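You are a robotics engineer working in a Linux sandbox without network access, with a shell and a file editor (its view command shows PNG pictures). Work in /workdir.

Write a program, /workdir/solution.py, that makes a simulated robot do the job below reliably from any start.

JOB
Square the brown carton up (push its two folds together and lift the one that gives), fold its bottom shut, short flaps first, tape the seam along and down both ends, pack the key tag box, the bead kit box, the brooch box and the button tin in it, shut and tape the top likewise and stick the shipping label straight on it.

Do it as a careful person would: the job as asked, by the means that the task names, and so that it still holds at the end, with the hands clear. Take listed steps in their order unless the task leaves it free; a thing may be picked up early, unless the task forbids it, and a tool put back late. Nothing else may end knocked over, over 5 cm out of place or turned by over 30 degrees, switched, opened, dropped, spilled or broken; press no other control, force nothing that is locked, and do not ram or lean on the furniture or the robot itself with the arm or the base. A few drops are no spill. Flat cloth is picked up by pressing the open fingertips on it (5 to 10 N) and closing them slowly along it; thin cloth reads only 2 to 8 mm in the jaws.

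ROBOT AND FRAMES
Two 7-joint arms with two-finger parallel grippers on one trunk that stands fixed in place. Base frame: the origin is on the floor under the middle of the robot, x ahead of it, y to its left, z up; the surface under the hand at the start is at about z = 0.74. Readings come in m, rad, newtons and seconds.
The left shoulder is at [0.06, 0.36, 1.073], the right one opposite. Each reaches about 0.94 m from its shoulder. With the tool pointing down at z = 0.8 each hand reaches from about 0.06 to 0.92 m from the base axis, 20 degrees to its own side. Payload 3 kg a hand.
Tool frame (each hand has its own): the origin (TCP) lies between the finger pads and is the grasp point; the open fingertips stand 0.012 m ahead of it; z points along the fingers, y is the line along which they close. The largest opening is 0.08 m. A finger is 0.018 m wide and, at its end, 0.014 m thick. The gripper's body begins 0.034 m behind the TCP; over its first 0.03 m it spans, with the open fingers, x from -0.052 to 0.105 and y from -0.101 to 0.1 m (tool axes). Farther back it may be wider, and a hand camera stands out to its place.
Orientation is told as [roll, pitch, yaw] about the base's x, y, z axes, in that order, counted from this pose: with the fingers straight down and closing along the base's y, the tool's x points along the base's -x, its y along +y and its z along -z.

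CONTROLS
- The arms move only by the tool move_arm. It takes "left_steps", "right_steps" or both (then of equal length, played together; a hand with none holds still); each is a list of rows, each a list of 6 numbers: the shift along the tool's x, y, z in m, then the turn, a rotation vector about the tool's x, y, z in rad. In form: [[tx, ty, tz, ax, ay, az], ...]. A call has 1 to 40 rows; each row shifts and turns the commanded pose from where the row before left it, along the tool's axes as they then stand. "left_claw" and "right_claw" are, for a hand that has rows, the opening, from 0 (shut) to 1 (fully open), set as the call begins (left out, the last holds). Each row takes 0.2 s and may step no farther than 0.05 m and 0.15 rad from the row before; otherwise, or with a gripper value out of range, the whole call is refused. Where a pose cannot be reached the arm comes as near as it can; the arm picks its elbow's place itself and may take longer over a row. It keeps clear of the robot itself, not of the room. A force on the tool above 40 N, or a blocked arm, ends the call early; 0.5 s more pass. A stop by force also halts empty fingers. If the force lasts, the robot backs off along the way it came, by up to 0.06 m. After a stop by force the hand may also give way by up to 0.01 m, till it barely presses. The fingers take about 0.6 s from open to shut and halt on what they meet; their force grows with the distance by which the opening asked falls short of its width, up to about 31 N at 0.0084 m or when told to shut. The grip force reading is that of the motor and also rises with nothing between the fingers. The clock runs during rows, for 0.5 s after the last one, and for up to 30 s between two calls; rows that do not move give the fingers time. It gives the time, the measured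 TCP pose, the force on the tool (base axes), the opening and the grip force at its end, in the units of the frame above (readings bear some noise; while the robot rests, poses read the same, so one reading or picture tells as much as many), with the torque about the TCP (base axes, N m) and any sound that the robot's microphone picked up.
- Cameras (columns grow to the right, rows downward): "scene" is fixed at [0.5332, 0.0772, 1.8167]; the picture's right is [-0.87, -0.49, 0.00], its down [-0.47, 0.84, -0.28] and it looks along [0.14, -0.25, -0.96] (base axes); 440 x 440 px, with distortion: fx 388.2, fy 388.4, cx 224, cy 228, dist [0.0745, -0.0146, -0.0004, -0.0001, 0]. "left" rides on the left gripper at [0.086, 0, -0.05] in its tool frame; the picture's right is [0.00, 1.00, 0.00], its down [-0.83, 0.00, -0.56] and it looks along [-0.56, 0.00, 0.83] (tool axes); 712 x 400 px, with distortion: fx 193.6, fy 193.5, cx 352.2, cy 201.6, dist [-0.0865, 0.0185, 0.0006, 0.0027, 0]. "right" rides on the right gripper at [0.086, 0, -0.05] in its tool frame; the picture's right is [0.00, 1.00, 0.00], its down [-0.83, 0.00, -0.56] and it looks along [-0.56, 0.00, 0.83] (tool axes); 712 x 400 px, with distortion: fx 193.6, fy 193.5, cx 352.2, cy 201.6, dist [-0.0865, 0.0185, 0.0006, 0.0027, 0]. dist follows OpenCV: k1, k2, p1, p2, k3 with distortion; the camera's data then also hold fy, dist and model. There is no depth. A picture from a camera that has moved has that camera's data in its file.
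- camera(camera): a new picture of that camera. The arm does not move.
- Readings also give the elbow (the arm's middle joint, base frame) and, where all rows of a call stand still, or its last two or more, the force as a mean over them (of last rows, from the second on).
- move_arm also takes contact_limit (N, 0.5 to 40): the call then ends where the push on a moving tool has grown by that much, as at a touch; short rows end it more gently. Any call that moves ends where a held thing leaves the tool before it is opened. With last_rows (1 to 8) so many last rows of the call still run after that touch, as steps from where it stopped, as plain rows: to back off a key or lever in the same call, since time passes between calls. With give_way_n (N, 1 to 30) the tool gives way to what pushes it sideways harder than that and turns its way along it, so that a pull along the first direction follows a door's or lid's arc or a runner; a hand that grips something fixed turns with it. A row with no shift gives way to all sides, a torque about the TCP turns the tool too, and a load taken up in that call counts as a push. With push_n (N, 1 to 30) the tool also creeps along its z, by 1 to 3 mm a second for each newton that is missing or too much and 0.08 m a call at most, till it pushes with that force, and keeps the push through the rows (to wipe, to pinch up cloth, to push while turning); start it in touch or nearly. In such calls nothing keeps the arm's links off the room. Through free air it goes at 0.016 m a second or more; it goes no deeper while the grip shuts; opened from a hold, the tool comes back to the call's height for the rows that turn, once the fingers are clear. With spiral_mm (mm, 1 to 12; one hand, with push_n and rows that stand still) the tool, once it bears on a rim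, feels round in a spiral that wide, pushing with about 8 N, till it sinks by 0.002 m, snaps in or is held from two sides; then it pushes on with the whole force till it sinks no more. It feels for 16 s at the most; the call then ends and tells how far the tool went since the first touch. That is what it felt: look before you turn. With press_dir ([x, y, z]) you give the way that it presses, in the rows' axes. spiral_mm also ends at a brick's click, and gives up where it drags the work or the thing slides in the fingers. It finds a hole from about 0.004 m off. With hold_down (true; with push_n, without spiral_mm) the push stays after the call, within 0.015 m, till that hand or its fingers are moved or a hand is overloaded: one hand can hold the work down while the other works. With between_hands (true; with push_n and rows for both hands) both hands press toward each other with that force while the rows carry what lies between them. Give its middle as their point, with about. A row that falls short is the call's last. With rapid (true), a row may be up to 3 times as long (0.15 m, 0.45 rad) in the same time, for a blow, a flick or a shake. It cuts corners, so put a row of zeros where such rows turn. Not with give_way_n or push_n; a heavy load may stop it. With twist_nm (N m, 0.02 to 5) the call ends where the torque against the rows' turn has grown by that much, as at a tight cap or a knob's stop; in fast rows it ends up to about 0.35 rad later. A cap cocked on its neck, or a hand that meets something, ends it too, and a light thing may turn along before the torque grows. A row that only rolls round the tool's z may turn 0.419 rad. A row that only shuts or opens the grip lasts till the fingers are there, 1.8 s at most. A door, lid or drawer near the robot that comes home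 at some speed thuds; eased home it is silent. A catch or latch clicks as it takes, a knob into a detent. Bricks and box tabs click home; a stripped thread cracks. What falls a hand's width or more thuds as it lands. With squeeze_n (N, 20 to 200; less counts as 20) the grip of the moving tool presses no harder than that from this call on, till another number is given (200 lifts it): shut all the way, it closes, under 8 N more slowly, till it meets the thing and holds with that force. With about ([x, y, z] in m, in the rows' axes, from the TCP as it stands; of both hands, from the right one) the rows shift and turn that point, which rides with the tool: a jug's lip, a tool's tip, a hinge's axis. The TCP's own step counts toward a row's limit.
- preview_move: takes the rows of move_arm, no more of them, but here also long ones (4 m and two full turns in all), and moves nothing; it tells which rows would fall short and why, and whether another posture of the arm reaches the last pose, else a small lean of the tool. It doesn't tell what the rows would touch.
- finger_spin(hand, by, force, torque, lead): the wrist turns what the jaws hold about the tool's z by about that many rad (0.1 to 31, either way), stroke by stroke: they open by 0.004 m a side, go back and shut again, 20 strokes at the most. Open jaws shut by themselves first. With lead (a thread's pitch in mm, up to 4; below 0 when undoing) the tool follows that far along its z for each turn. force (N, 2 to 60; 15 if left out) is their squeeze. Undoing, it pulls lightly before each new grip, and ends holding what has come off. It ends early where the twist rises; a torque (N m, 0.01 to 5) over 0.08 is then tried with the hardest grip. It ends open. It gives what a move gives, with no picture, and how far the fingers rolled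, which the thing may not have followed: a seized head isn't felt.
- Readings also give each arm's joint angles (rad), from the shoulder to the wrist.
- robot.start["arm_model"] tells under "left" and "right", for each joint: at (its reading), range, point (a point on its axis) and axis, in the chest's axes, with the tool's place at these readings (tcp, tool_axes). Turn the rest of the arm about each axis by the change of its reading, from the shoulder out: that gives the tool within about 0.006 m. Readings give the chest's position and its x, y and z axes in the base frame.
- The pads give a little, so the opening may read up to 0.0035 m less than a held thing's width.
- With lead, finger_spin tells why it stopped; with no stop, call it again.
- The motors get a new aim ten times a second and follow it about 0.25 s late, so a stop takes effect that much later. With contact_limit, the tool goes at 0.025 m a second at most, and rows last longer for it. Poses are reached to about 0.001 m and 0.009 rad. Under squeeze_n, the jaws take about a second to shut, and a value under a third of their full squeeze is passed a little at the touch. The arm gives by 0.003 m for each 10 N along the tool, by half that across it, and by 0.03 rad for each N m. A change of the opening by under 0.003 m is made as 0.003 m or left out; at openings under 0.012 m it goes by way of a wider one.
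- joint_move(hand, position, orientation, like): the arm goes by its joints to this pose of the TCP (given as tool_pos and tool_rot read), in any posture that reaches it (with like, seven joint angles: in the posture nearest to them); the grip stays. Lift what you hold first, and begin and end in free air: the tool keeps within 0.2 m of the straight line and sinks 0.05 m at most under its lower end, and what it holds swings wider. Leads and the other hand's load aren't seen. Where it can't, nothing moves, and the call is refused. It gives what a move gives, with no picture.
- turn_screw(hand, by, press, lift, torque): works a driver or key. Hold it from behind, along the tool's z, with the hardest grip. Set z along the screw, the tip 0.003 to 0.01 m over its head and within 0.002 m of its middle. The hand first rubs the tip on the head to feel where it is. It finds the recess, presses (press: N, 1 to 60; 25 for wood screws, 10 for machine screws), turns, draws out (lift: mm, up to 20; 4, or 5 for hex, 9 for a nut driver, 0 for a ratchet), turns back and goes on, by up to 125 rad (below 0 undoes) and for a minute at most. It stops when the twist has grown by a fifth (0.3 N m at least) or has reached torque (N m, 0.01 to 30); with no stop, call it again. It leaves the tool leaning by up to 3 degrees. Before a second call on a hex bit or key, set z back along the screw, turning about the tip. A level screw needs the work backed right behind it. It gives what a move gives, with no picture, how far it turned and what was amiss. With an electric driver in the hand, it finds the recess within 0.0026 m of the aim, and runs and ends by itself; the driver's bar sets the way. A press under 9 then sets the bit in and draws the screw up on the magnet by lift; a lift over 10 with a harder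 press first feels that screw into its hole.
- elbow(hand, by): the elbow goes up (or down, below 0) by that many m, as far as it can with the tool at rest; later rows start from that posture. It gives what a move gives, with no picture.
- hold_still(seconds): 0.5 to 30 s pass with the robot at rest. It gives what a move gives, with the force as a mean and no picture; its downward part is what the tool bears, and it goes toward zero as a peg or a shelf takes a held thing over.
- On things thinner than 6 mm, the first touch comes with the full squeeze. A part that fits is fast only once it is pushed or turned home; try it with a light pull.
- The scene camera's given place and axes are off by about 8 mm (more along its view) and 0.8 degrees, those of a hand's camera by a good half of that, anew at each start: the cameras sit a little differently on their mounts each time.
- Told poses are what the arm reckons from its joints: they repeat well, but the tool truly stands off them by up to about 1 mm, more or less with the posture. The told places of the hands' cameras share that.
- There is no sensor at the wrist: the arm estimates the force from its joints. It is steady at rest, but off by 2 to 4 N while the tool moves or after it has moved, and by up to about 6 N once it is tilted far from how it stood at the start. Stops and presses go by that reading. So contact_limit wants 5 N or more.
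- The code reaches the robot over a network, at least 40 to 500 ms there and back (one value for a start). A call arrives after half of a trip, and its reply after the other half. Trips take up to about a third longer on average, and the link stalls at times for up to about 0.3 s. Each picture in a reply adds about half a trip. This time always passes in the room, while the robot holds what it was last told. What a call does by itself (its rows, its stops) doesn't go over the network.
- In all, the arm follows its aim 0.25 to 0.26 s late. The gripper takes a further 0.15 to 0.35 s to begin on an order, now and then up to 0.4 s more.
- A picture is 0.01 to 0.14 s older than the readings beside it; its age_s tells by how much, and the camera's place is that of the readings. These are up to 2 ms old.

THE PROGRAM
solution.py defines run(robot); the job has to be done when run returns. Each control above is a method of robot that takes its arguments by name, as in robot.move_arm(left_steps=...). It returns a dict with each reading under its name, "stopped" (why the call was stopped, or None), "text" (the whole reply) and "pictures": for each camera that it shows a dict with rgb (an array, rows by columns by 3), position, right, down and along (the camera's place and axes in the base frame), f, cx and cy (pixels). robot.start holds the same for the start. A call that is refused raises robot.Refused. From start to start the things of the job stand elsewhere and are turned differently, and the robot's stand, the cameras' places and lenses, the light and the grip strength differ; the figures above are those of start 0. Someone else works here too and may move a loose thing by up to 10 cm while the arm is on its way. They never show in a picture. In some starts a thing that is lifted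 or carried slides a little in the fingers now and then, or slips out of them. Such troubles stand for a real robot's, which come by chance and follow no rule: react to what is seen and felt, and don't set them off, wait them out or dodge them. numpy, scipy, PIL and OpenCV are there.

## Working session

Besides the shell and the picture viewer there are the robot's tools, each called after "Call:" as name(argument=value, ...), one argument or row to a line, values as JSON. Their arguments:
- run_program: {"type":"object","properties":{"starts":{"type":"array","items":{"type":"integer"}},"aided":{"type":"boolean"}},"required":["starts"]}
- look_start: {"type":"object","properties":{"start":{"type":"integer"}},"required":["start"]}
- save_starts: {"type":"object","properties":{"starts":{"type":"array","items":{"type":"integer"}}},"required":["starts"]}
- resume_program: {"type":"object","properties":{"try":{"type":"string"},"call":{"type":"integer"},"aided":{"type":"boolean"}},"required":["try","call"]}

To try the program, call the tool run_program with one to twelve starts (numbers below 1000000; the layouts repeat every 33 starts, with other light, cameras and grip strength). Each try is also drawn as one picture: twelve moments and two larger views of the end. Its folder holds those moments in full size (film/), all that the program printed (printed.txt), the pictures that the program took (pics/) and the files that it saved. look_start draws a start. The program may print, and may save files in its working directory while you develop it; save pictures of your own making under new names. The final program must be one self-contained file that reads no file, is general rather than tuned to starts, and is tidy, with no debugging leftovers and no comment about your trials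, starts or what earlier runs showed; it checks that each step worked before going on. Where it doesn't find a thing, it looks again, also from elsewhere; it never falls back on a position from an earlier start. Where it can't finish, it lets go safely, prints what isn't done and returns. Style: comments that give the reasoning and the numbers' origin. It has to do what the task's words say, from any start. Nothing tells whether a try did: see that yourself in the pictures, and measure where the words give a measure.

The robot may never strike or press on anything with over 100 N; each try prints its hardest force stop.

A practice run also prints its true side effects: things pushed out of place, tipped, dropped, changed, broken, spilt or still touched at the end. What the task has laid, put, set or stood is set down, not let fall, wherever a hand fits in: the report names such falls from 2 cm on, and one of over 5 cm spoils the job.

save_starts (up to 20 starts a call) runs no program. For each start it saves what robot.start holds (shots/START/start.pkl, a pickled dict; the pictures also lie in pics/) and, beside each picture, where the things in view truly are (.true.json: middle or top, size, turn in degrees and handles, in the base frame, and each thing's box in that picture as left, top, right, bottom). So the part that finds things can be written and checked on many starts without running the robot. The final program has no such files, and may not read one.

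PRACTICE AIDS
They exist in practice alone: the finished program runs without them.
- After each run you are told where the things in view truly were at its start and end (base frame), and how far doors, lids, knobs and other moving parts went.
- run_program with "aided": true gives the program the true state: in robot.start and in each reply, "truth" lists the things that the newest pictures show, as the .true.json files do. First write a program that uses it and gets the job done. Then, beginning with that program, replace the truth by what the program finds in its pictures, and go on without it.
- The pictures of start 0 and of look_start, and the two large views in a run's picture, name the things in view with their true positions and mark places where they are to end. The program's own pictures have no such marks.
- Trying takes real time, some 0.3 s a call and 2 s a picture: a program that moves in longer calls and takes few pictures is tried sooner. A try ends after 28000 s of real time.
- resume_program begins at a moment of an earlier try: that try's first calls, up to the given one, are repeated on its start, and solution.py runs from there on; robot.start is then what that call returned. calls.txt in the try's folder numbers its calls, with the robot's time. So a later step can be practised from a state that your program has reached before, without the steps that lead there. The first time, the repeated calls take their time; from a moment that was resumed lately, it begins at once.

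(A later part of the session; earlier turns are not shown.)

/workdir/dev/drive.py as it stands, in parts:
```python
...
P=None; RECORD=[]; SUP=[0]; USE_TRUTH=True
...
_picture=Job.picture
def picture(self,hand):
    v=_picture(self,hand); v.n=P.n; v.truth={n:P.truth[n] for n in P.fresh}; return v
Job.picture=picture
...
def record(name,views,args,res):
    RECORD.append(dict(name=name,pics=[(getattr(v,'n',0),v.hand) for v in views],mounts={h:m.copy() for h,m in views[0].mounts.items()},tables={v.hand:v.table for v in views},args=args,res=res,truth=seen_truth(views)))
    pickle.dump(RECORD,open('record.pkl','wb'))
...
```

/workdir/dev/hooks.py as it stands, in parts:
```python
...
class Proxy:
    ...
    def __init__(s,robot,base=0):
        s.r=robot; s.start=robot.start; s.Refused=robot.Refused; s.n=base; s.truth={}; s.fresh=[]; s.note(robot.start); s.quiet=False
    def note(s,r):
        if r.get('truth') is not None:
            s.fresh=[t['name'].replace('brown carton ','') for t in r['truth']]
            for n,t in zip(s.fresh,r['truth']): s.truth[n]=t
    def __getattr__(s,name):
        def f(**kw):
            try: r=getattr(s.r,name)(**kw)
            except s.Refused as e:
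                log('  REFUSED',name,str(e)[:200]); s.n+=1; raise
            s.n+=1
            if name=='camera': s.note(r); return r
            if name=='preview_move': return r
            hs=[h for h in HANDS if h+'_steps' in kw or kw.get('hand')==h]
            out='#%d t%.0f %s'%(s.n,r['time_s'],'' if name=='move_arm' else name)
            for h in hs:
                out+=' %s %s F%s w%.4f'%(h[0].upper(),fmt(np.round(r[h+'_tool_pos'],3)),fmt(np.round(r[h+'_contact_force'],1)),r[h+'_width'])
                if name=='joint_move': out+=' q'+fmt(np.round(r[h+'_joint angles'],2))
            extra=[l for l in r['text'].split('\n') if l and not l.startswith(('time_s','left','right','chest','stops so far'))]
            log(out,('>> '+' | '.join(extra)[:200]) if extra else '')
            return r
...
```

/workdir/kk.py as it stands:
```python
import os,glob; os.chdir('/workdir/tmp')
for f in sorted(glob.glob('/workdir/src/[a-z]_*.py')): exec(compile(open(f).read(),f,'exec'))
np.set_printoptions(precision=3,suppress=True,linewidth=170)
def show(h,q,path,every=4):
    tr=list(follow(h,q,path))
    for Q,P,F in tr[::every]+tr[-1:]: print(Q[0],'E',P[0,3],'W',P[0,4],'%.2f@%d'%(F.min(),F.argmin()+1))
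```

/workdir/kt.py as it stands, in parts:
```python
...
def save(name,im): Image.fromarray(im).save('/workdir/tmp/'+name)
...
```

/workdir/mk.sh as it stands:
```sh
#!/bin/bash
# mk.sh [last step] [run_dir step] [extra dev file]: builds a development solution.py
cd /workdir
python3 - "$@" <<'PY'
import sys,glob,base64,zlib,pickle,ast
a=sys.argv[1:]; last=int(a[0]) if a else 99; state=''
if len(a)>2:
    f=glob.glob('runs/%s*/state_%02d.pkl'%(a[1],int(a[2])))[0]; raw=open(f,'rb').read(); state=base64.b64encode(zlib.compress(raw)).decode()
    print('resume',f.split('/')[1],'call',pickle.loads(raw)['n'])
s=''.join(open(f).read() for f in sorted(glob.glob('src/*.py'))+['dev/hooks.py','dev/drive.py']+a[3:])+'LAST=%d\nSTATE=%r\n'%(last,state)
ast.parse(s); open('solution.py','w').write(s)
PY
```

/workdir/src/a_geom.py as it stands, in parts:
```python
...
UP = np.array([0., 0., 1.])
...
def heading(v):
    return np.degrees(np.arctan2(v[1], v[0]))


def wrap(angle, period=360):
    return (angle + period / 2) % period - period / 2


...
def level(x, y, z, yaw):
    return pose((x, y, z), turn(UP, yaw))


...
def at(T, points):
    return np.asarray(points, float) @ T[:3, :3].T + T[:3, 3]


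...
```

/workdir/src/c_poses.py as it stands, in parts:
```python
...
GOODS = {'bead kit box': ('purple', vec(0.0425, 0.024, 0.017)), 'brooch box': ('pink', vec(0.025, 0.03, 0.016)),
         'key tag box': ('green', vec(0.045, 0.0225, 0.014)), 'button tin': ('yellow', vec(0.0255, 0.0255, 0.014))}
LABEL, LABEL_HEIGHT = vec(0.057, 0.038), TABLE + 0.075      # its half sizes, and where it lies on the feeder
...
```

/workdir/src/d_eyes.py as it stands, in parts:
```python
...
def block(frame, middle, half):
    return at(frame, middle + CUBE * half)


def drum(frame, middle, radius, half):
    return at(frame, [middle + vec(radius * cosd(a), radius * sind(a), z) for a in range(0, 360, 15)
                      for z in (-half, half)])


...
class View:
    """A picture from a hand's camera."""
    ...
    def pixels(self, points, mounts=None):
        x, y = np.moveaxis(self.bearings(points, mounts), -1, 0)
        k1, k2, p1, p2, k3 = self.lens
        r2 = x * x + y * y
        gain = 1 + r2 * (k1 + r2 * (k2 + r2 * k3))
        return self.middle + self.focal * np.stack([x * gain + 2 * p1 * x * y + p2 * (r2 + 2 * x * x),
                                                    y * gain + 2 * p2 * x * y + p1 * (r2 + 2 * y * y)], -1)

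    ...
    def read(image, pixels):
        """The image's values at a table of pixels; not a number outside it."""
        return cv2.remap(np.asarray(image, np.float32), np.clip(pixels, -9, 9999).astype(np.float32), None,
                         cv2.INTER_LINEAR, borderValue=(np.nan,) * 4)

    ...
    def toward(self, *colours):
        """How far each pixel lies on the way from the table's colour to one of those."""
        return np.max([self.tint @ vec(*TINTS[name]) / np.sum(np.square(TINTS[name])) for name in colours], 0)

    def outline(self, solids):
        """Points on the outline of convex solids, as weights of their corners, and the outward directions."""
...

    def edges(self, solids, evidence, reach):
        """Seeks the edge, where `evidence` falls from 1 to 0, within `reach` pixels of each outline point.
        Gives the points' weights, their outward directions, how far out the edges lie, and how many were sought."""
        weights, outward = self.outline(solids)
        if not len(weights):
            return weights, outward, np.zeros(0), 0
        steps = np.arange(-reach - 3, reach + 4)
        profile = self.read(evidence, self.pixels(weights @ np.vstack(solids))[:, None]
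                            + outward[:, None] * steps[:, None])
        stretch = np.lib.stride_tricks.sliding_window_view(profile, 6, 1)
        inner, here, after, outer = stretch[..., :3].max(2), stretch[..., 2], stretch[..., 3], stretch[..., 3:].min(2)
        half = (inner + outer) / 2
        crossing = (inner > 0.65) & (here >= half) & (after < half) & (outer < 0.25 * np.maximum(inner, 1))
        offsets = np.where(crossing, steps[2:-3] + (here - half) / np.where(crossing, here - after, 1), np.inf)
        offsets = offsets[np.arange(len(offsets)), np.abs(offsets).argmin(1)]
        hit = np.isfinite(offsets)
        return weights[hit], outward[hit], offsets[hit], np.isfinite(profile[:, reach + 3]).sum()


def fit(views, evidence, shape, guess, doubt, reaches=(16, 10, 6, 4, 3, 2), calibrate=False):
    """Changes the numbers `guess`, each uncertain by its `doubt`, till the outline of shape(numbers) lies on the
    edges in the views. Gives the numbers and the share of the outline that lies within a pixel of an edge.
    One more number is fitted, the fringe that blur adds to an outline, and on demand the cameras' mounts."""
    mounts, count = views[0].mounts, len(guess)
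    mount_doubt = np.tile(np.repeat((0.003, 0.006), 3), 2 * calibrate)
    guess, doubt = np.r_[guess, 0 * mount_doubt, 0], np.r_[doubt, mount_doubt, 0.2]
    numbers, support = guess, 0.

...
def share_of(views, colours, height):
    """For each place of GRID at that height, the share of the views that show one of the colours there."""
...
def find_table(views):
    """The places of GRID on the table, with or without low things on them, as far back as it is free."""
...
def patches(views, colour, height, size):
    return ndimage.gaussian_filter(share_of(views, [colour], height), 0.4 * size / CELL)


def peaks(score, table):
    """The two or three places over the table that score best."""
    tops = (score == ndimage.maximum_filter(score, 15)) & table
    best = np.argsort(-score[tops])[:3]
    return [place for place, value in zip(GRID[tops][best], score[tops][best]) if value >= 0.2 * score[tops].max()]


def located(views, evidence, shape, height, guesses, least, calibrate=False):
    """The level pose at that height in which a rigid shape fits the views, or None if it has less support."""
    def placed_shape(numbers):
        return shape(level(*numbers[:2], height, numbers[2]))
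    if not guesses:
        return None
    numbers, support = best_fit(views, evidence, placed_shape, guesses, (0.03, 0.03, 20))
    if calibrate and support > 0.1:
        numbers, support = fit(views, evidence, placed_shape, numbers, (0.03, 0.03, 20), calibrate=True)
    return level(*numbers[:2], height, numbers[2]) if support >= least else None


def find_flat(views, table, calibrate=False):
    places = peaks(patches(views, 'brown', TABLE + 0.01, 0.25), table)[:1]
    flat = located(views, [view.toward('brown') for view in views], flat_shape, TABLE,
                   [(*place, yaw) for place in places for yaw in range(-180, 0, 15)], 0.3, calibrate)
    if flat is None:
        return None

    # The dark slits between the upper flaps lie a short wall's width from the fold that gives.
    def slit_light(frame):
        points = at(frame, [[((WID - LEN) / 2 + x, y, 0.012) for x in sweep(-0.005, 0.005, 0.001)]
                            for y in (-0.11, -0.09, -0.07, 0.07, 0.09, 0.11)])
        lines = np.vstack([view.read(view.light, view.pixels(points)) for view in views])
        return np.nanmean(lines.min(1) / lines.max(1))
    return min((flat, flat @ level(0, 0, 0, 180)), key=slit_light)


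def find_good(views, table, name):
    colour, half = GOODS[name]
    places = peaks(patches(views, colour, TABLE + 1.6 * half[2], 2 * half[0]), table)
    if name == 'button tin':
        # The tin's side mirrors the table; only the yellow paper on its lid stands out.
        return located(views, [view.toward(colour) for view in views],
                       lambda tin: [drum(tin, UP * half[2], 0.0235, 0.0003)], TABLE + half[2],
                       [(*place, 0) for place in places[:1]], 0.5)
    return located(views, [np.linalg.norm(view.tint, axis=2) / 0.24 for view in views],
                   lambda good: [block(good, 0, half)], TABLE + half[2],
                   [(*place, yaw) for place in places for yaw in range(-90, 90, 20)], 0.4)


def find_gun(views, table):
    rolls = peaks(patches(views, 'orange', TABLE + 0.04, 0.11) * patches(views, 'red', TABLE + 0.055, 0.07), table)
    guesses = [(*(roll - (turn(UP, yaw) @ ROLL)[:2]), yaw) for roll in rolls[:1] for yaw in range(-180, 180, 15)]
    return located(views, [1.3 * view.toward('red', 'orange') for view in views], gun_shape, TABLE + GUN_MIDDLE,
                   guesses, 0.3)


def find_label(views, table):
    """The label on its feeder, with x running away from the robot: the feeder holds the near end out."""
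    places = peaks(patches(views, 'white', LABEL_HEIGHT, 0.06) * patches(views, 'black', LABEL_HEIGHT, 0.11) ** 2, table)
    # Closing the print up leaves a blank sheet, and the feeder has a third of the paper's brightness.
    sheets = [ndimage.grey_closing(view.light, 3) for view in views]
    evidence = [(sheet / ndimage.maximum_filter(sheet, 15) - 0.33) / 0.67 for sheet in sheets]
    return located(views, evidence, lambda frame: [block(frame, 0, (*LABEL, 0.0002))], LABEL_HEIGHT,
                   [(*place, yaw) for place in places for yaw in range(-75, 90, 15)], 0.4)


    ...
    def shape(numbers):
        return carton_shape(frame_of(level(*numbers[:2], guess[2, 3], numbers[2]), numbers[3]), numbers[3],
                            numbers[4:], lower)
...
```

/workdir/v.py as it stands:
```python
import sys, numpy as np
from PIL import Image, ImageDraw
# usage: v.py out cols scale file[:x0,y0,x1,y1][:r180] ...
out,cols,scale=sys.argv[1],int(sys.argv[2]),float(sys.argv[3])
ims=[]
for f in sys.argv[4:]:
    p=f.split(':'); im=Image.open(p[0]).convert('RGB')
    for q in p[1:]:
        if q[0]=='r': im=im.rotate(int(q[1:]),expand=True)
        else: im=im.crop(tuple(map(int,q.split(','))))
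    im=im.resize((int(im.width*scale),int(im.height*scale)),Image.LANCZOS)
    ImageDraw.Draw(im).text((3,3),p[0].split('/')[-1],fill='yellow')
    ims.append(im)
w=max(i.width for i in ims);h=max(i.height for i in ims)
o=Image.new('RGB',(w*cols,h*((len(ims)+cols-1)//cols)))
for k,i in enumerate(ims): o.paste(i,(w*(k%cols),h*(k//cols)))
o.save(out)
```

```bash
cd /workdir && head -32 runs/093_start0/calls.txt | cut -c1-150; head -40 runs/093_start0/log.txt | cut -c1-150; python3 v.py tmp/a.png 2 1 runs/093_start0/pics/027_left.png runs/093_start0/pics/031_left.png runs/093_start9/pics/046_left.png runs/093_start9/pics/050_left.png
```

```text
1 2.4 s move_arm
2 4.4 s move_arm
3 5.1 s move_arm
4 5.2 s camera
5 5.3 s camera
6 6.1 s move_arm
7 9.7 s joint_move
8 10.4 s move_arm
9 13.3 s joint_move
10 14.1 s move_arm
11 14.1 s camera
12 14.2 s camera
13 15.2 s move_arm
14 19.1 s joint_move
15 21.5 s move_arm
16 22.6 s move_arm
17 22.7 s camera
18 22.8 s camera
19 32.2 s move_arm
20 38.2 s move_arm
21 40.1 s move_arm
22 40.2 s camera
23 45.7 s move_arm
24 46.6 s move_arm
25 46.7 s camera
26 51.4 s move_arm
27 53.4 s move_arm
28 53.4 s camera
29 59.0 s move_arm
30 59.9 s move_arm
31 60.0 s camera
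32 64.7 s move_arm
STEP 0 looking at the table call 0 t0 site [0.62 -0.11]
#1 t2  R [0.44 -0.45 1.1] F[-1.6 0.6 0.1] w0.0800 
#2 t4  L [0.44 0.15 1.099] F[0.5 -0.1 -2.2] w0.0800 
#3 t5  L [0.439 0.15 1.064] F[1.1 -0.7 0.7] w0.0800 R [0.439 -0.45 1.064] F[-1.1 0 0.4] w0.0800 
#6 t6  L [0.44 0.15 1.1] F[0.8 0.6 -1.5] w0.0800 
#7 t10 joint_move L [0.515 0.061 1.1] F[0.2 0.3 -0.3] w0.0800 q[2.05 -0.87 -1.26 2.24 -0.96 1.02 0.34] 
#8 t10  R [0.44 -0.45 1.1] F[-1 -0.2 -1.2] w0.0800 
#9 t13 joint_move R [0.515 -0.36 1.1] F[-1.5 -0.5 -0.5] w0.0800 q[1.25 -1.09 -1.11 2.43 -0.83 1.14 -0.27] 
#10 t14  L [0.514 0.061 1.064] F[-0.9 0.5 -0.2] w0.0800 R [0.515 -0.36 1.064] F[-0.6 0.5 0.4] w0.0800 
#13 t15  L [0.515 0.061 1.1] F[0.4 0.3 -2] w0.0800 
#14 t19 joint_move L [0.653 0.069 1.1] F[-1.4 -0.7 -1.3] w0.0800 q[0.09 0.3 0.33 1.65 0.27 1.13 -1.46] 
#15 t22  R [0.687 -0.357 1.1] F[-1.7 -0.9 0] w0.0800 
#16 t23  L [0.686 0.056 1.064] F[0.2 -0.3 -1] w0.0800 R [0.687 -0.356 1.064] F[-1 -1 -0.2] w0.0800 
  SEE#18 flat at [0.674 -0.259 -70.645] e 0.9 -0.4 0.4 s0.76
  SEE#18 good bead kit box at [0.616 -0.005 81.141] e 1.3 0.1 0.1 s0.67
  SEE#18 good brooch box at [0.769 0.012 38.208] e 2.0 1.3 0.2 s0.81
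  SEE#18 good key tag box at [0.738 0.197 86.766] e 1.9 1.0 -0.2 s0.87
  SEE#18 good button tin at [0.625 0.092 -2.602] e 1.1 1.0 -0.0 s0.89
  SEE#18 gun at [0.768 -0.566 -2.497] e 1.4 -0.5 1.5 s0.68
  SEE#18 label at [0.887 0.009 24.508] e 0.6 0.5 -0.5 s0.70
  mounts [-1.45 -0.68 0.72 -0.34 0.1 -0.19] [-3.64 -1.89 -4.37 0.17 0.45 -0.01] front 0.525 back 1.034
STEP 1 making room call 18 t23 site [0.62 -0.11]
#19 t32  R [0.434 -0.539 1.16] F[-0.9 -0.9 -0.4] w0.0800 
#20 t38  L [0.626 0.092 1.1] F[0.1 1 -1.7] w0.0800 
#21 t40  L [0.625 0.092 0.838] F[0.3 0.1 -1.3] w0.0800 
  SEE#22 good button tin at None NONE s0.44
#23 t46  L [0.52 0.241 1.1] F[-0.1 -1.1 -1.5] w0.0800 
#24 t47  L [0.52 0.242 1.049] F[0.7 -1.3 0] w0.0800 
  SEE#25 good button tin at [0.625 0.092 -0.156] e 1.2 0.8 0.0 s1.00
#26 t51  L [0.625 0.092 1.101] F[0 1 -0.6] w0.0800 
#27 t53  L [0.626 0.092 0.838] F[0.2 -0.3 -1.3] w0.0800 
  SEE#28 good button tin at None NONE s0.42
#29 t59  L [0.52 0.242 1.101] F[1.3 -0.2 -1.2] w0.0800 
#30 t60  L [0.52 0.241 1.049] F[0.3 -0.3 -0.6] w0.0800 
  SEE#31 good button tin at [0.625 0.092 -0.26] e 1.0 0.9 -0.0 s1.00
#32 t65  L [0.625 0.092 1.1] F[1.1 0.2 -0.4] w0.0800 
#33 t67  L [0.625 0.091 0.837] F[0.7 -1.5 0.5] w0.0800 
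  SEE#34 good button tin at None NONE s0.42
#35 t72  L [0.519 0.242 1.1] F[0.5 -1.6 -0.2] w0.0800 
#36 t73  L [0.519 0.241 1.049] F[0.5 1.5 -0.3] w0.0800 
```

View /workdir/tmp/a.png

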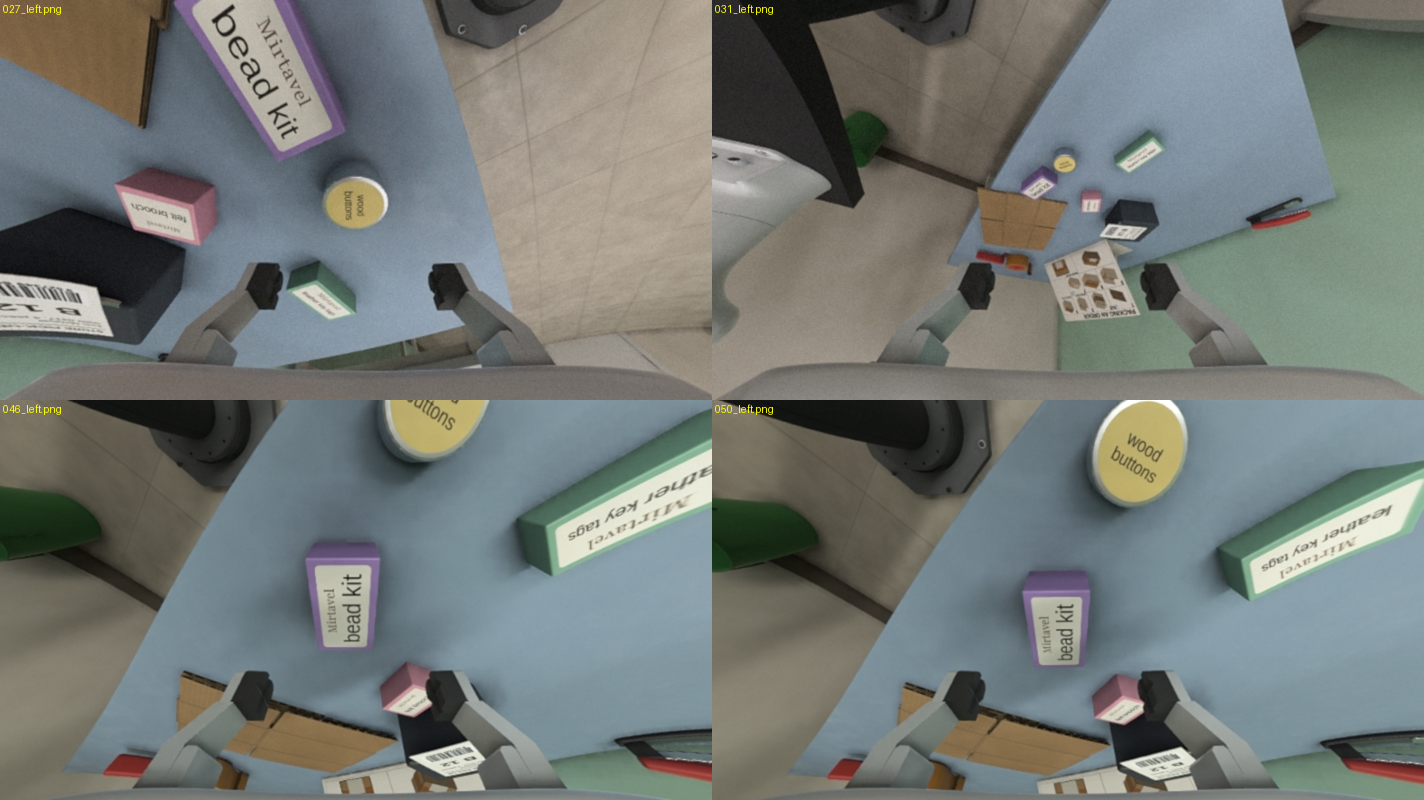

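```bash
cd /workdir && cat runs/093_start0/pics/027_left.json | head -c 900; echo; cat > rec.py <<'EOF'
exec(open('/workdir/kk.py').read())
import pickle,sys,json,re
from PIL import Image
def load(run):
    """records of a run, each with its Views"""
    d=glob.glob('/workdir/runs/%s'%run)[0]; R=pickle.load(open(d+'/record.pkl','rb'))
    files=sorted(glob.glob(d+'/pics/*.png'),key=lambda f:int(f.split('/')[-1].split('_')[0]))
    later=[f for f in files if not f.split('/')[-1].startswith('000')]
    order=sorted({p for r in R for p in r['pics'] if p[0]})
    name={}
    for r in R:
        for p,k in zip(r['pics'],r.get('ordinals',[])): 
            if p[0]: name[p]=later[k]
    for k,p in enumerate(order): name.setdefault(p,later[k] if k<len(later) else None)
    cache={}
    for r in R:
        r['files']=[name[p] if p[0] else d+'/pics/000_%s.png'%p[1] for p in r['pics']]
    return R
def views(r):
    out=[]; m={h:x.copy() for h,x in r['mounts'].items()}
    for f,(n,h) in zip(r['files'],r['pics']):
        assert h in f,(f,h)
        p=json.load(open(f[:-4]+'.json')); p['rgb']=np.array(Image.open(f).convert('RGB')); out.append(View(h,p,m,r['tables'][h]))
    return out
def overlay(v,ev,solids,pad=25,scale=4):
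    uv=v.pixels(np.vstack(solids)); x0,y0=np.maximum(uv.min(0).astype(int)-pad,0); x1,y1=np.minimum(uv.max(0).astype(int)+pad,(712,400))
    b=cv2.applyColorMap(np.clip(ev*200,0,255).astype(np.uint8),cv2.COLORMAP_TURBO)[y0:y1,x0:x1,::-1] if ev.ndim==2 else ev[y0:y1,x0:x1]
    b=cv2.resize(b,None,fx=scale,fy=scale,interpolation=0)
    for p in v.pixels(v.outline(solids)[0]@np.vstack(solids)): cv2.circle(b,tuple(((p+0.5-(x0,y0))*scale).astype(int)),2 if scale>2 else 1,(255,255,255),-1)
    return b
def sheet(ims,cols,name='a.png'):
    h=max(i.shape[0] for i in ims); w=max(i.shape[1] for i in ims); o=np.zeros((h*((len(ims)+cols-1)//cols),w*cols,3),np.uint8)
    for k,i in enumerate(ims): o[h*(k//cols):h*(k//cols)+i.shape[0],w*(k%cols):w*(k%cols)+i.shape[1]]=i
    Image.fromarray(o).save(name)
EOF
cat > tmp/r1.py <<'EOF'
exec(open('/workdir/rec.py').read())
ims=[]
for run,idx in (('093_start0',[7]),('093_start9',[7,8,9])):
    R=load(run)
    for i in idx:
        r=R[i]; name=r['args'][0][0]; V=views(r); t=r['truth'][name]; print(r['files'],name,t)
        F=level(*t['centre'],t['yaw']); half=GOODS[name][1]; v=V[0]
        if 'tin' in name: ims.append(overlay(v,v.toward('yellow'),[drum(F,UP*half[2],0.0235,0.0003)],scale=3))
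        else: ims.append(overlay(v,np.linalg.norm(v.tint,axis=2)/0.24,[block(F,0,half)],scale=3))
sheet(ims,4)
EOF
python3 tmp/r1.py
```

```text
{"position": [0.5777, 0.0209, 0.8876], "right": [-0.8408, 0.5413, -0.0006], "down": [0.4462, 0.6938, 0.5653], "along": [0.3064, 0.475, -0.825], "f": 193.6, "cx": 352.2, "cy": 201.6, "fy": 193.5, "dist": [-0.0865, 0.0185, 0.0006, 0.0027, 0], "model": "radial", "age_s": 0.024}
['/workdir/runs/093_start0/pics/027_left.png'] button tin {'name': 'button tin', 'centre': [0.624, 0.091, 0.754], 'size': [0.051, 0.051, 0.028], 'yaw': 59.0, 'tilt': 0, 'foot_top_z': [0.74, 0.768]}
['/workdir/runs/093_start9/pics/029_left.png'] button tin {'name': 'button tin', 'centre': [0.498, -0.017, 0.754], 'size': [0.051, 0.051, 0.028], 'yaw': 19.0, 'tilt': 0, 'foot_top_z': [0.74, 0.768]}
['/workdir/runs/093_start9/pics/046_left.png'] bead kit box {'name': 'bead kit box', 'centre': [0.54, 0.166, 0.757], 'size': [0.085, 0.048, 0.034], 'yaw': 138.0, 'tilt': 0, 'foot_top_z': [0.74, 0.774]}
['/workdir/runs/093_start9/pics/050_left.png'] bead kit box {'name': 'bead kit box', 'centre': [0.54, 0.166, 0.757], 'size': [0.085, 0.048, 0.034], 'yaw': 138.0, 'tilt': 0, 'foot_top_z': [0.74, 0.774]}
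```

View /workdir/tmp/a.png

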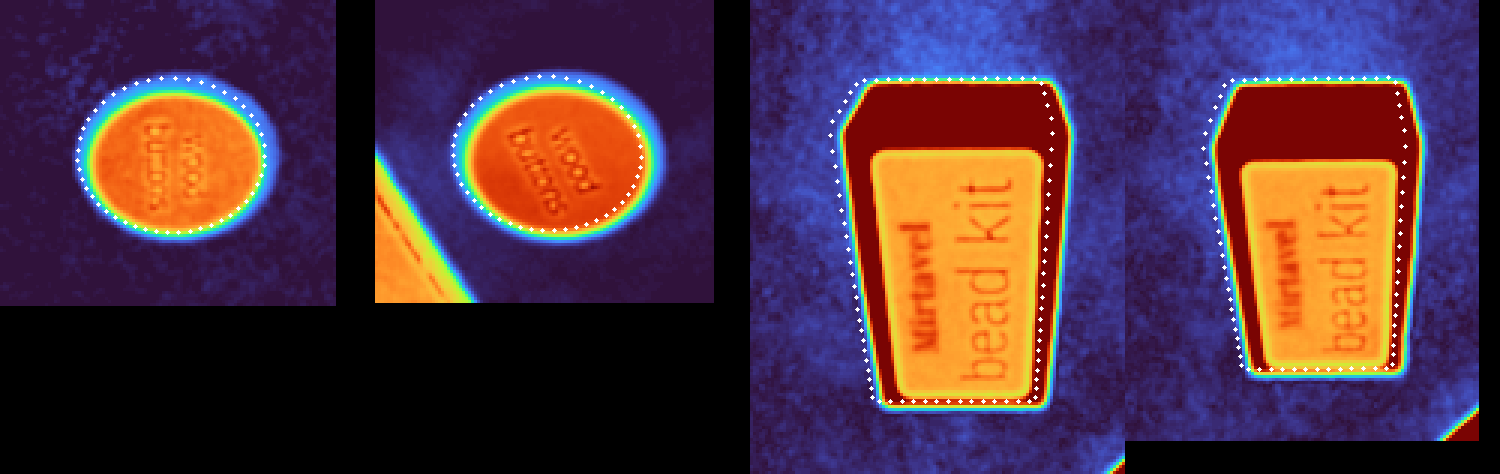

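```bash
cd /workdir && python3 - <<'EOF'
import re
s=open('src/d_eyes.py').read()
old=s[s.index("    def edges(self, solids, evidence, reach):"):s.index("def fit(views")]
new='''    def edges(self, solids, evidence, reach):
        """Seeks the edge, where `evidence` falls from 1 to 0, within `reach` steps of each outline point. A step
        is a pixel, or 0.002 m where that is more. Gives the points' weights, their outward steps, by how many
        of those the edges lie out, and how many were sought."""
        weights, outward = self.outline(solids)
        if not len(weights):
            return weights, outward, np.zeros(0), 0
        points, steps = weights @ np.vstack(solids), np.arange(-reach - 3, reach + 4)
        zoom = np.maximum(1, 0.002 * self.focal[0] / np.linalg.norm(points - self.told[:3, 3], axis=1))[:, None]
        profile = self.read(evidence, self.pixels(points)[:, None] + (outward * zoom)[:, None] * steps[:, None])
        stretch = np.lib.stride_tricks.sliding_window_view(profile, 6, 1)
        inner, here, after, outer = stretch[..., :3].max(2), stretch[..., 2], stretch[..., 3], stretch[..., 3:].min(2)
        half = (inner + outer) / 2
        crossing = (inner > 0.65) & (here >= half) & (after < half) & (outer < 0.3 * np.maximum(inner, 1))
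        offsets = np.where(crossing, steps[2:-3] + (here - half) / np.where(crossing, here - after, 1), np.inf)
        offsets = offsets[np.arange(len(offsets)), np.abs(offsets).argmin(1)]
        hit = np.isfinite(offsets)
        return weights[hit], (outward / zoom)[hit], offsets[hit], np.isfinite(profile[:, reach + 3]).sum()


'''
s=s.replace(old,new)
open('src/d_eyes.py','w').write(s)
s=open('dev/drive.py').read()
s=s.replace("v=_picture(self,hand); v.n=P.n;","v=_picture(self,hand); v.n=P.n; v.k=P.k-1;")
s=s.replace("RECORD.append(dict(name=name,","RECORD.append(dict(name=name,ordinals=[getattr(v,'k',0) for v in views],")
open('dev/drive.py','w').write(s)
s=open('dev/hooks.py').read()
s=s.replace("s.n=base;","s.n=base; s.k=0;").replace("if name=='camera': s.note(r);","if name=='camera': s.k+=1; s.note(r);")
open('dev/hooks.py','w').write(s)
EOF
cat > tmp/r2.py <<'EOF'
exec(open('/workdir/rec.py').read())
import time
SUP=[0]; _f=fit
def fit(*a,**k):
    r=_f(*a,**k); SUP[0]=r[1]; return r
def err(F,c,yaw,per):
    return 'NONE s%.2f'%SUP[0] if F is None else '%.1f %.1f %.1f s%.2f'%(*(1000*(F[:2,3]-c[:2])),wrap(heading(F[:3,0])-yaw,per),SUP[0])
pat=sys.argv[1]
for run in sys.argv[2:]:
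  for d in sorted(glob.glob('/workdir/runs/'+run)):
    R=load(d.split('/')[-1]); table=find_table(views(R[0])); out=[]
    for i,r in enumerate(R):
        n=r['name']
        if not re.search(pat,n) or n=='find_carton': continue
        V=views(r); T=r['truth']; a=r['args'][0]; t0=time.time()
        F=globals()[n](V,table,*a)
        key={'find_flat':'brown carton','find_gun':'red tape gun','find_label':'shipping label'}.get(n) or a[0]
        if key not in T: out.append('%d %s no truth'%(i,key)); continue
        c,y,per=np.array(T[key]['centre']),T[key]['yaw'],360
        if n=='find_flat': c=at(level(*c,y),(0.075,0,0))
        if n=='find_label' or 'broo' in key: y+=90
        if n=='find_good': per=1e-3 if 'tin' in key else 180
        out.append('%d %s(%d) %s'%(i,key.split()[-2][:4],len(V),err(F,c,y,per)))
    print(d.split('/')[-1],' | '.join(out))
EOF
python3 tmp/r2.py find '093*'
```

```text
093_start0 0 brow(8) 0.9 -0.4 0.4 s0.75 | 1 kit(8) 1.4 0.1 0.0 s0.67 | 2 broo(8) 2.1 1.4 -0.0 s0.81 | 3 tag(8) 1.9 1.0 -0.2 s0.87 | 4 butt(8) 1.0 1.2 0.0 s0.89 | 5 tape(8) 1.4 -0.4 1.5 s0.68 | 6 ship(8) 0.6 0.5 -0.5 s0.77 | 7 butt(1) 0.3 2.6 -0.0 s1.00 | 8 butt(1) 1.2 0.8 0.0 s1.00 | 9 butt(1) 0.4 2.5 0.0 s1.00 | 10 butt(1) 1.0 0.9 -0.0 s1.00 | 11 butt(1) 0.2 2.4 0.0 s1.00 | 12 butt(1) 1.7 0.5 -0.0 s1.00 | 13 butt(1) 0.5 2.8 0.0 s1.00 | 14 butt(1) 0.6 2.1 0.0 s1.00
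093_start13 0 brow(8) -1.0 -0.7 0.0 s0.74 | 1 kit(8) -0.9 2.2 1.0 s0.49 | 2 broo(8) 0.7 -0.5 0.9 s0.60 | 3 tag(8) 0.7 -2.1 0.1 s0.46 | 4 butt(8) -0.5 -2.0 -0.0 s0.65 | 5 tape(8) 0.0 -0.6 1.5 s0.63 | 6 ship(8) -0.4 -0.1 -0.2 s0.53 | 7 butt(1) -2.5 1.1 0.0 s1.00 | 8 butt(1) -0.6 0.9 0.0 s1.00 | 9 butt(1) -2.9 1.4 0.0 s1.00 | 10 butt(1) -1.2 0.9 -0.0 s1.00 | 11 butt(1) -2.7 1.4 -0.0 s1.00 | 12 butt(1) -1.2 1.0 -0.0 s1.00 | 13 butt(1) -2.9 1.2 -0.0 s1.00 | 14 butt(1) -0.9 1.0 -0.0 s1.00
093_start4 0 brow(8) 0.0 1.1 0.5 s0.75 | 1 kit(8) 1.3 2.1 0.2 s0.58 | 2 broo(8) 2.0 -0.2 0.9 s0.57 | 3 tag(8) 0.3 1.4 -0.8 s0.46 | 4 butt(8) 2.3 0.8 -0.0 s0.60 | 5 tape(8) 1.2 0.9 0.8 s0.71 | 6 ship(8) NONE s0.11 | 7 brow(14) 0.0 1.2 0.6 s0.80 | 8 kit(14) 1.4 0.5 0.4 s0.64 | 9 broo(14) 1.5 -0.4 0.6 s0.66 | 10 tag(14) 0.1 0.7 -0.2 s0.53 | 11 butt(14) 1.7 0.2 0.0 s0.66 | 12 tape(14) -0.5 2.1 0.6 s0.69 | 13 ship(14) NONE s0.12
093_start9 0 brow(8) 1.8 0.4 -0.9 s0.83 | 1 kit(8) 1.7 3.4 0.1 s0.91 | 2 broo(8) 3.9 3.0 0.5 s0.77 | 3 tag(8) 2.1 5.5 0.4 s0.89 | 4 butt(8) 0.8 1.1 -0.0 s0.94 | 5 tape(8) -2.2 0.4 0.4 s0.65 | 6 ship(8) 2.5 2.9 -0.4 s0.77 | 7 butt(1) 2.5 2.6 0.0 s1.00 | 8 kit(1) 3.2 1.2 -0.2 s1.00 | 9 kit(1) 3.6 0.8 -0.1 s1.00 | 10 kit(1) 3.0 0.0 0.7 s1.00 | 11 kit(1) 2.8 1.2 -0.1 s1.00 | 12 kit(1) 3.5 0.8 -0.2 s1.00 | 13 kit(1) 2.8 0.3 0.5 s1.00
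```

```bash
cd /workdir && cat > tmp/r3.py <<'EOF'
exec(open('/workdir/rec.py').read())
R=load('093_start4'); r=R[6]; V=views(r); t=r['truth']['shipping label']; print(t)
tab=find_table(V); w=share_of(V,['white'],LABEL_HEIGHT); b=share_of(V,['black'],LABEL_HEIGHT)
sc=patches(V,'white',LABEL_HEIGHT,0.06)*patches(V,'black',LABEL_HEIGHT,0.11)**2; print(peaks(sc,tab),peaks(sc,tab|True))
ims=[np.dstack([tab*100+sc/sc.max()*155,w*255,b*255])[::-1,::-1].astype(np.uint8).repeat(2,0).repeat(2,1)]
ims+=[np.array(Image.open(f).convert('RGB'))[:320,60:640] for f in r['files'][2::2]]
sheet(ims,2)
EOF
python3 tmp/r3.py
```

```text
{'name': 'shipping label', 'centre': [0.746, 0.017, 0.815], 'size': [0.076, 0.114, 0.0], 'yaw': -105.0, 'tilt': 0, 'foot_top_z': [0.814, 0.816]}
[array([ 0.755, -0.05 ]), array([0.57 , 0.415])] [array([0.3 , 0.07]), array([ 0.3 , -0.21]), array([ 0.755, -0.05 ])]
```

View /workdir/tmp/a.png

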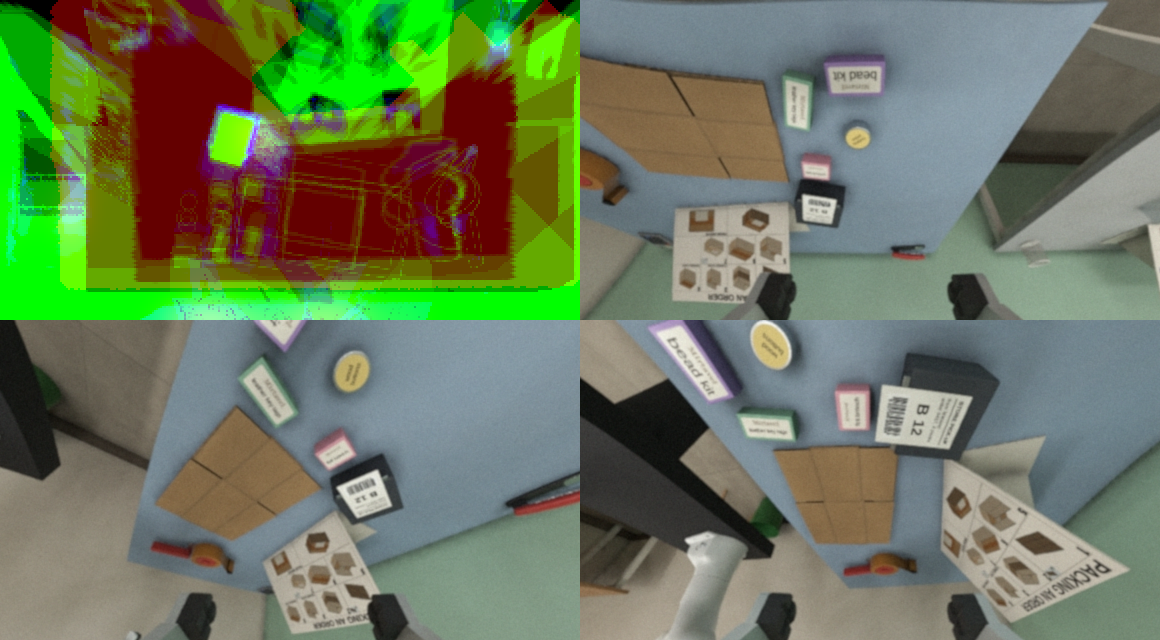

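```bash
cd /workdir && python3 - <<'EOF'
s=open('src/d_eyes.py').read()
s=s.replace("""    places = peaks(patches(views, 'white', LABEL_HEIGHT, 0.06) * patches(views, 'black', LABEL_HEIGHT, 0.11) ** 2, table)
""","""    blank, dark = patches(views, 'white', LABEL_HEIGHT, 0.05), patches(views, 'black', LABEL_HEIGHT, 0.11)
    places = peaks(blank ** 3 * dark ** 1.5, table)
""")
open('src/d_eyes.py','w').write(s)
EOF
python3 tmp/r2.py label '093*'; time python3 tmp/c2.py $(seq 0 32)
```

```text
093_start0 6 ship(8) 0.6 0.5 -0.5 s0.77
093_start13 6 ship(8) -0.4 -0.1 -0.2 s0.53
093_start4 6 ship(8) 1.9 -0.6 -0.5 s0.49 | 13 ship(14) 0.8 -0.0 -0.3 s0.56
093_start9 6 ship(8) 2.5 2.9 -0.4 s0.77
0 flat 5 -1 0 s0.79|bea -1 1 -1 s0.93|bro -0 2 -0 s1.00|key -0 1 -0 s0.97|but -0 2 0 s1.00|lab -2 2 -0 s0.89|gun -4
1 flat 3 -7 -0 s0.74|bea -1 -2 -0 s1.00|bro -2 -2 -1 s1.00|key 0 -2 -0 s1.00|but -1 -1 -0 s1.00|lab -3 -2 -1 s1.00|gun 4 -1 1 s0.66
2 flat 1 -9 1 s0.63|bea 4 4 -0 s0.98|bro 11 -1 -3 s0.88|key 2 -3 0 s0.96|but 6 -5 0 s1.00|lab 11 -5 0 s0.52|gun 10
3 flat -1 -5 1 s0.65|bea -2 -9 -0 s0.90|bro 1 -9 -1 s1.00|key 1 -10 -1 s1.00|but 0 -11 0 s1.00|lab 1 -12 -1 s0.98|gun -3 -4 2 s0.81
4 flat 6 3 -1 s0.63|bea 2 -2 0 s1.00|bro 5 -7 -0 s1.00|key 1 -5 -1 s1.00|but 4 -3 0 s1.00|lab 4 -6 -1 s0.85|gun 4 2 0 s0.65
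5 flat -4 2 1 s0.68|bea 1 -3 -1 s0.91|bro 1 -0 1 s1.00|key -1 -3 -0 s1.00|but -1 -1 -0 s1.00|lab NONE s0.00|gun -3 2 2 s0.79
6 flat -0 -2 -0 s0.80|bea 1 0 -0 s0.98|bro -1 -0 0 s1.00|key -0 1 -0 s0.97|but 1 2 0 s1.00|lab -6 1 -0 s0.97|gun -2
7 flat 11 1 -0 s0.47|bea -5 1 0 s1.00|bro -3 2 2 s1.00|key -5 0 0 s1.00|but -4 0 0 s1.00|lab -3 1 0 s1.00|gun -4 6 -3 s0.38
8 flat -4 -11 -1 s0.75|bea 1 3 -0 s1.00|bro 0 2 -0 s0.86|key 1 6 -0 s0.98|but -0 5 0 s1.00|lab -5 5 -1 s0.89|gun -2
9 flat 0 1 -0 s0.97|bea 2 -1 -0 s1.00|bro 6 -1 1 s0.77|key 2 3 1 s1.00|but 2 -5 0 s1.00|lab 5 -1 0 s0.97|gun -1 -1 0 s0.85
10 flat 5 -3 -1 s0.73|bea -7 2 -0 s0.89|bro -6 -1 0 s1.00|key -8 -2 0 s0.91|but -5 -2 0 s1.00|lab -4 -1 -0 s0.98|gun 15
11 flat 2 -4 0 s0.69|bea 2 1 1 s1.00|bro 1 2 -1 s1.00|key 1 -1 0 s1.00|but 0 0 -0 s1.00|lab 3 1 0 s1.00|gun 2
12 flat 4 -0 1 s0.72|bea -4 -0 -0 s1.00|bro -4 0 0 s1.00|key -3 1 -0 s1.00|but -6 2 0 s0.92|lab NONE s0.39|gun -2
13 flat -5 -3 0 s0.82|bea 2 -7 1 s0.81|bro 3 -8 1 s0.85|key -1 -9 0 s0.73|but -1 -10 -0 s1.00|lab -6 -5 0 s1.00|gun 12
14 flat -7 3 -1 s0.79|bea -4 1 -0 s1.00|bro -2 1 1 s0.87|key -4 -1 -0 s0.92|but -3 -0 0 s1.00|lab -2 -0 0 s0.88|gun 23
15 flat -5 -5 0 s0.79|bea -5 2 0 s1.00|bro -4 2 -1 s1.00|key -5 0 -0 s1.00|but -4 0 -0 s1.00|lab -4 2 0 s1.00|gun -3
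16 flat -6 -2 -0 s0.65|bea 3 -0 1 s1.00|bro 3 -0 2 s1.00|key 3 -1 0 s1.00|but 3 0 0 s1.00|lab 3 1 0 s0.84|gun -7 -5 -0 s0.74
17 flat 2 -10 0 s0.71|bea NONE s0.00|bro -3 -2 0 s1.00|key -3 -2 0 s0.95|but -5 -1 -0 s1.00|lab -5 -1 1 s1.00|gun 8
18 flat 3 3 0 s0.75|bea -5 -6 0 s0.84|bro -4 -7 1 s0.78|key -6 -8 -0 s0.98|but -6 -5 -0 s1.00|lab -4 -7 0 s1.00|gun 11 -8 2 s0.76
19 flat 3 -3 1 s0.46|bea -4 8 -0 s0.70|bro -5 6 -0 s0.96|key -6 6 -1 s0.97|but -6 5 -0 s1.00|lab -6 3 -1 s0.69|gun none
20 flat -5 2 1 s0.73|bea 1 -1 -0 s1.00|bro 2 -2 1 s0.62|key 2 -1 0 s0.93|but 2 -2 0 s1.00|lab 1 -3 -0 s1.00|gun -2 4 1 s0.60
21 flat -5 -5 -0 s0.58|bea -0 0 -1 s1.00|bro 0 -1 0 s1.00|key -3 2 -1 s0.55|but -2 0 -0 s1.00|lab -4 -1 -0 s0.95|gun none
22 flat -5 3 0 s0.62|bea 2 -9 1 s0.98|bro 2 -7 0 s1.00|key 3 -9 1 s0.76|but 2 -6 -0 s1.00|lab NONE s0.27|gun -5 5 1 s0.65
23 flat 3 3 0 s0.63|bea -6 -2 0 s1.00|bro -6 0 1 s1.00|key -6 -1 -0 s1.00|but -5 -4 0 s1.00|lab -5 -2 0 s0.91|gun 8
24 flat -4 -4 0 s0.73|bea 1 1 -1 s1.00|bro -0 -3 0 s1.00|key 3 -3 0 s0.53|but -2 -1 0 s1.00|lab -5 -1 -1 s0.89|gun -2 -4 1 s0.70
25 flat 5 -2 0 s0.85|bea -4 5 -1 s1.00|bro -4 4 0 s1.00|key -4 4 -1 s1.00|but -7 4 0 s1.00|lab -8 5 -0 s1.00|gun 10
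26 flat -4 6 0 s0.70|bea 2 1 0 s0.82|bro 5 1 1 s0.69|key 2 0 0 s0.94|but 4 -1 0 s1.00|lab 5 -2 -1 s0.78|gun -5
27 flat -4 -6 0 s0.58|bea -8 9 0 s1.00|bro -11 10 0 s1.00|key -7 13 0 s0.88|but NONE s0.33|lab -19 18 0 s0.54|gun 33
28 flat -1 -10 -0 s0.51|bea -5 -0 -0 s1.00|bro -6 -0 -1 s1.00|key -5 -1 0 s1.00|but -6 -0 0 s1.00|lab -7 1 -0 s1.00|gun none
29 flat -8 -5 0 s0.52|bea 2 1 0 s1.00|bro 3 1 -0 s1.00|key 1 1 -1 s1.00|but 0 -0 -0 s1.00|lab 1 -1 -0 s1.00|gun 27
30 flat 9 -7 1 s0.86|bea -4 -3 -0 s1.00|bro -3 -5 -0 s1.00|key -4 -5 -1 s1.00|but -5 -5 -0 s0.97|lab -31 7 -1 s0.42|gun 5
31 flat 0 -3 0 s0.75|bea 1 -1 -1 s0.92|bro -1 1 -0 s1.00|key 1 1 0 s1.00|but 0 0 0 s1.00|lab -1 1 1 s1.00|gun 29
32 flat 3 -3 -0 s0.55|bea 2 -1 1 s1.00|bro 2 1 2 s1.00|key 5 -1 1 s1.00|but 3 2 0 s1.00|lab 1 4 1 s0.90|gun 26
real	0m32.534s
user	0m31.764s
sys	0m0.325s
```

```bash
cd /workdir && python3 - <<'EOF'
s=open('src/d_eyes.py').read()
s=s.replace('''    """The level pose at that height in which a rigid shape fits the views, or None if it has less support."""''',
'''    """The level pose at that height in which a rigid shape fits the views, or None if it has less support than
    `least`. Many views agree less well than one, but they don't agree by chance either, so less is asked of them."""''')
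s=s.replace("if support >= least else None","if support >= least / len(views) ** 0.25 else None")
s=s.replace("for yaw in range(-180, 0, 15)], 0.3, calibrate)","for yaw in range(-180, 0, 15)], 0.42, calibrate)")
s=s.replace("for place in places[:1]], 0.5)","for place in places], 0.6)")
s=s.replace("for yaw in range(-90, 90, 20)], 0.4)","for yaw in range(-90, 90, 20)], 0.6)")
s=s.replace("guesses, 0.3)","guesses, 0.42)")
s=s.replace("for yaw in range(-75, 90, 15)], 0.4)","for yaw in range(-75, 90, 15)], 0.5)")
open('src/d_eyes.py','w').write(s)
EOF
./mk.sh 3
```

```text
(no output)
```

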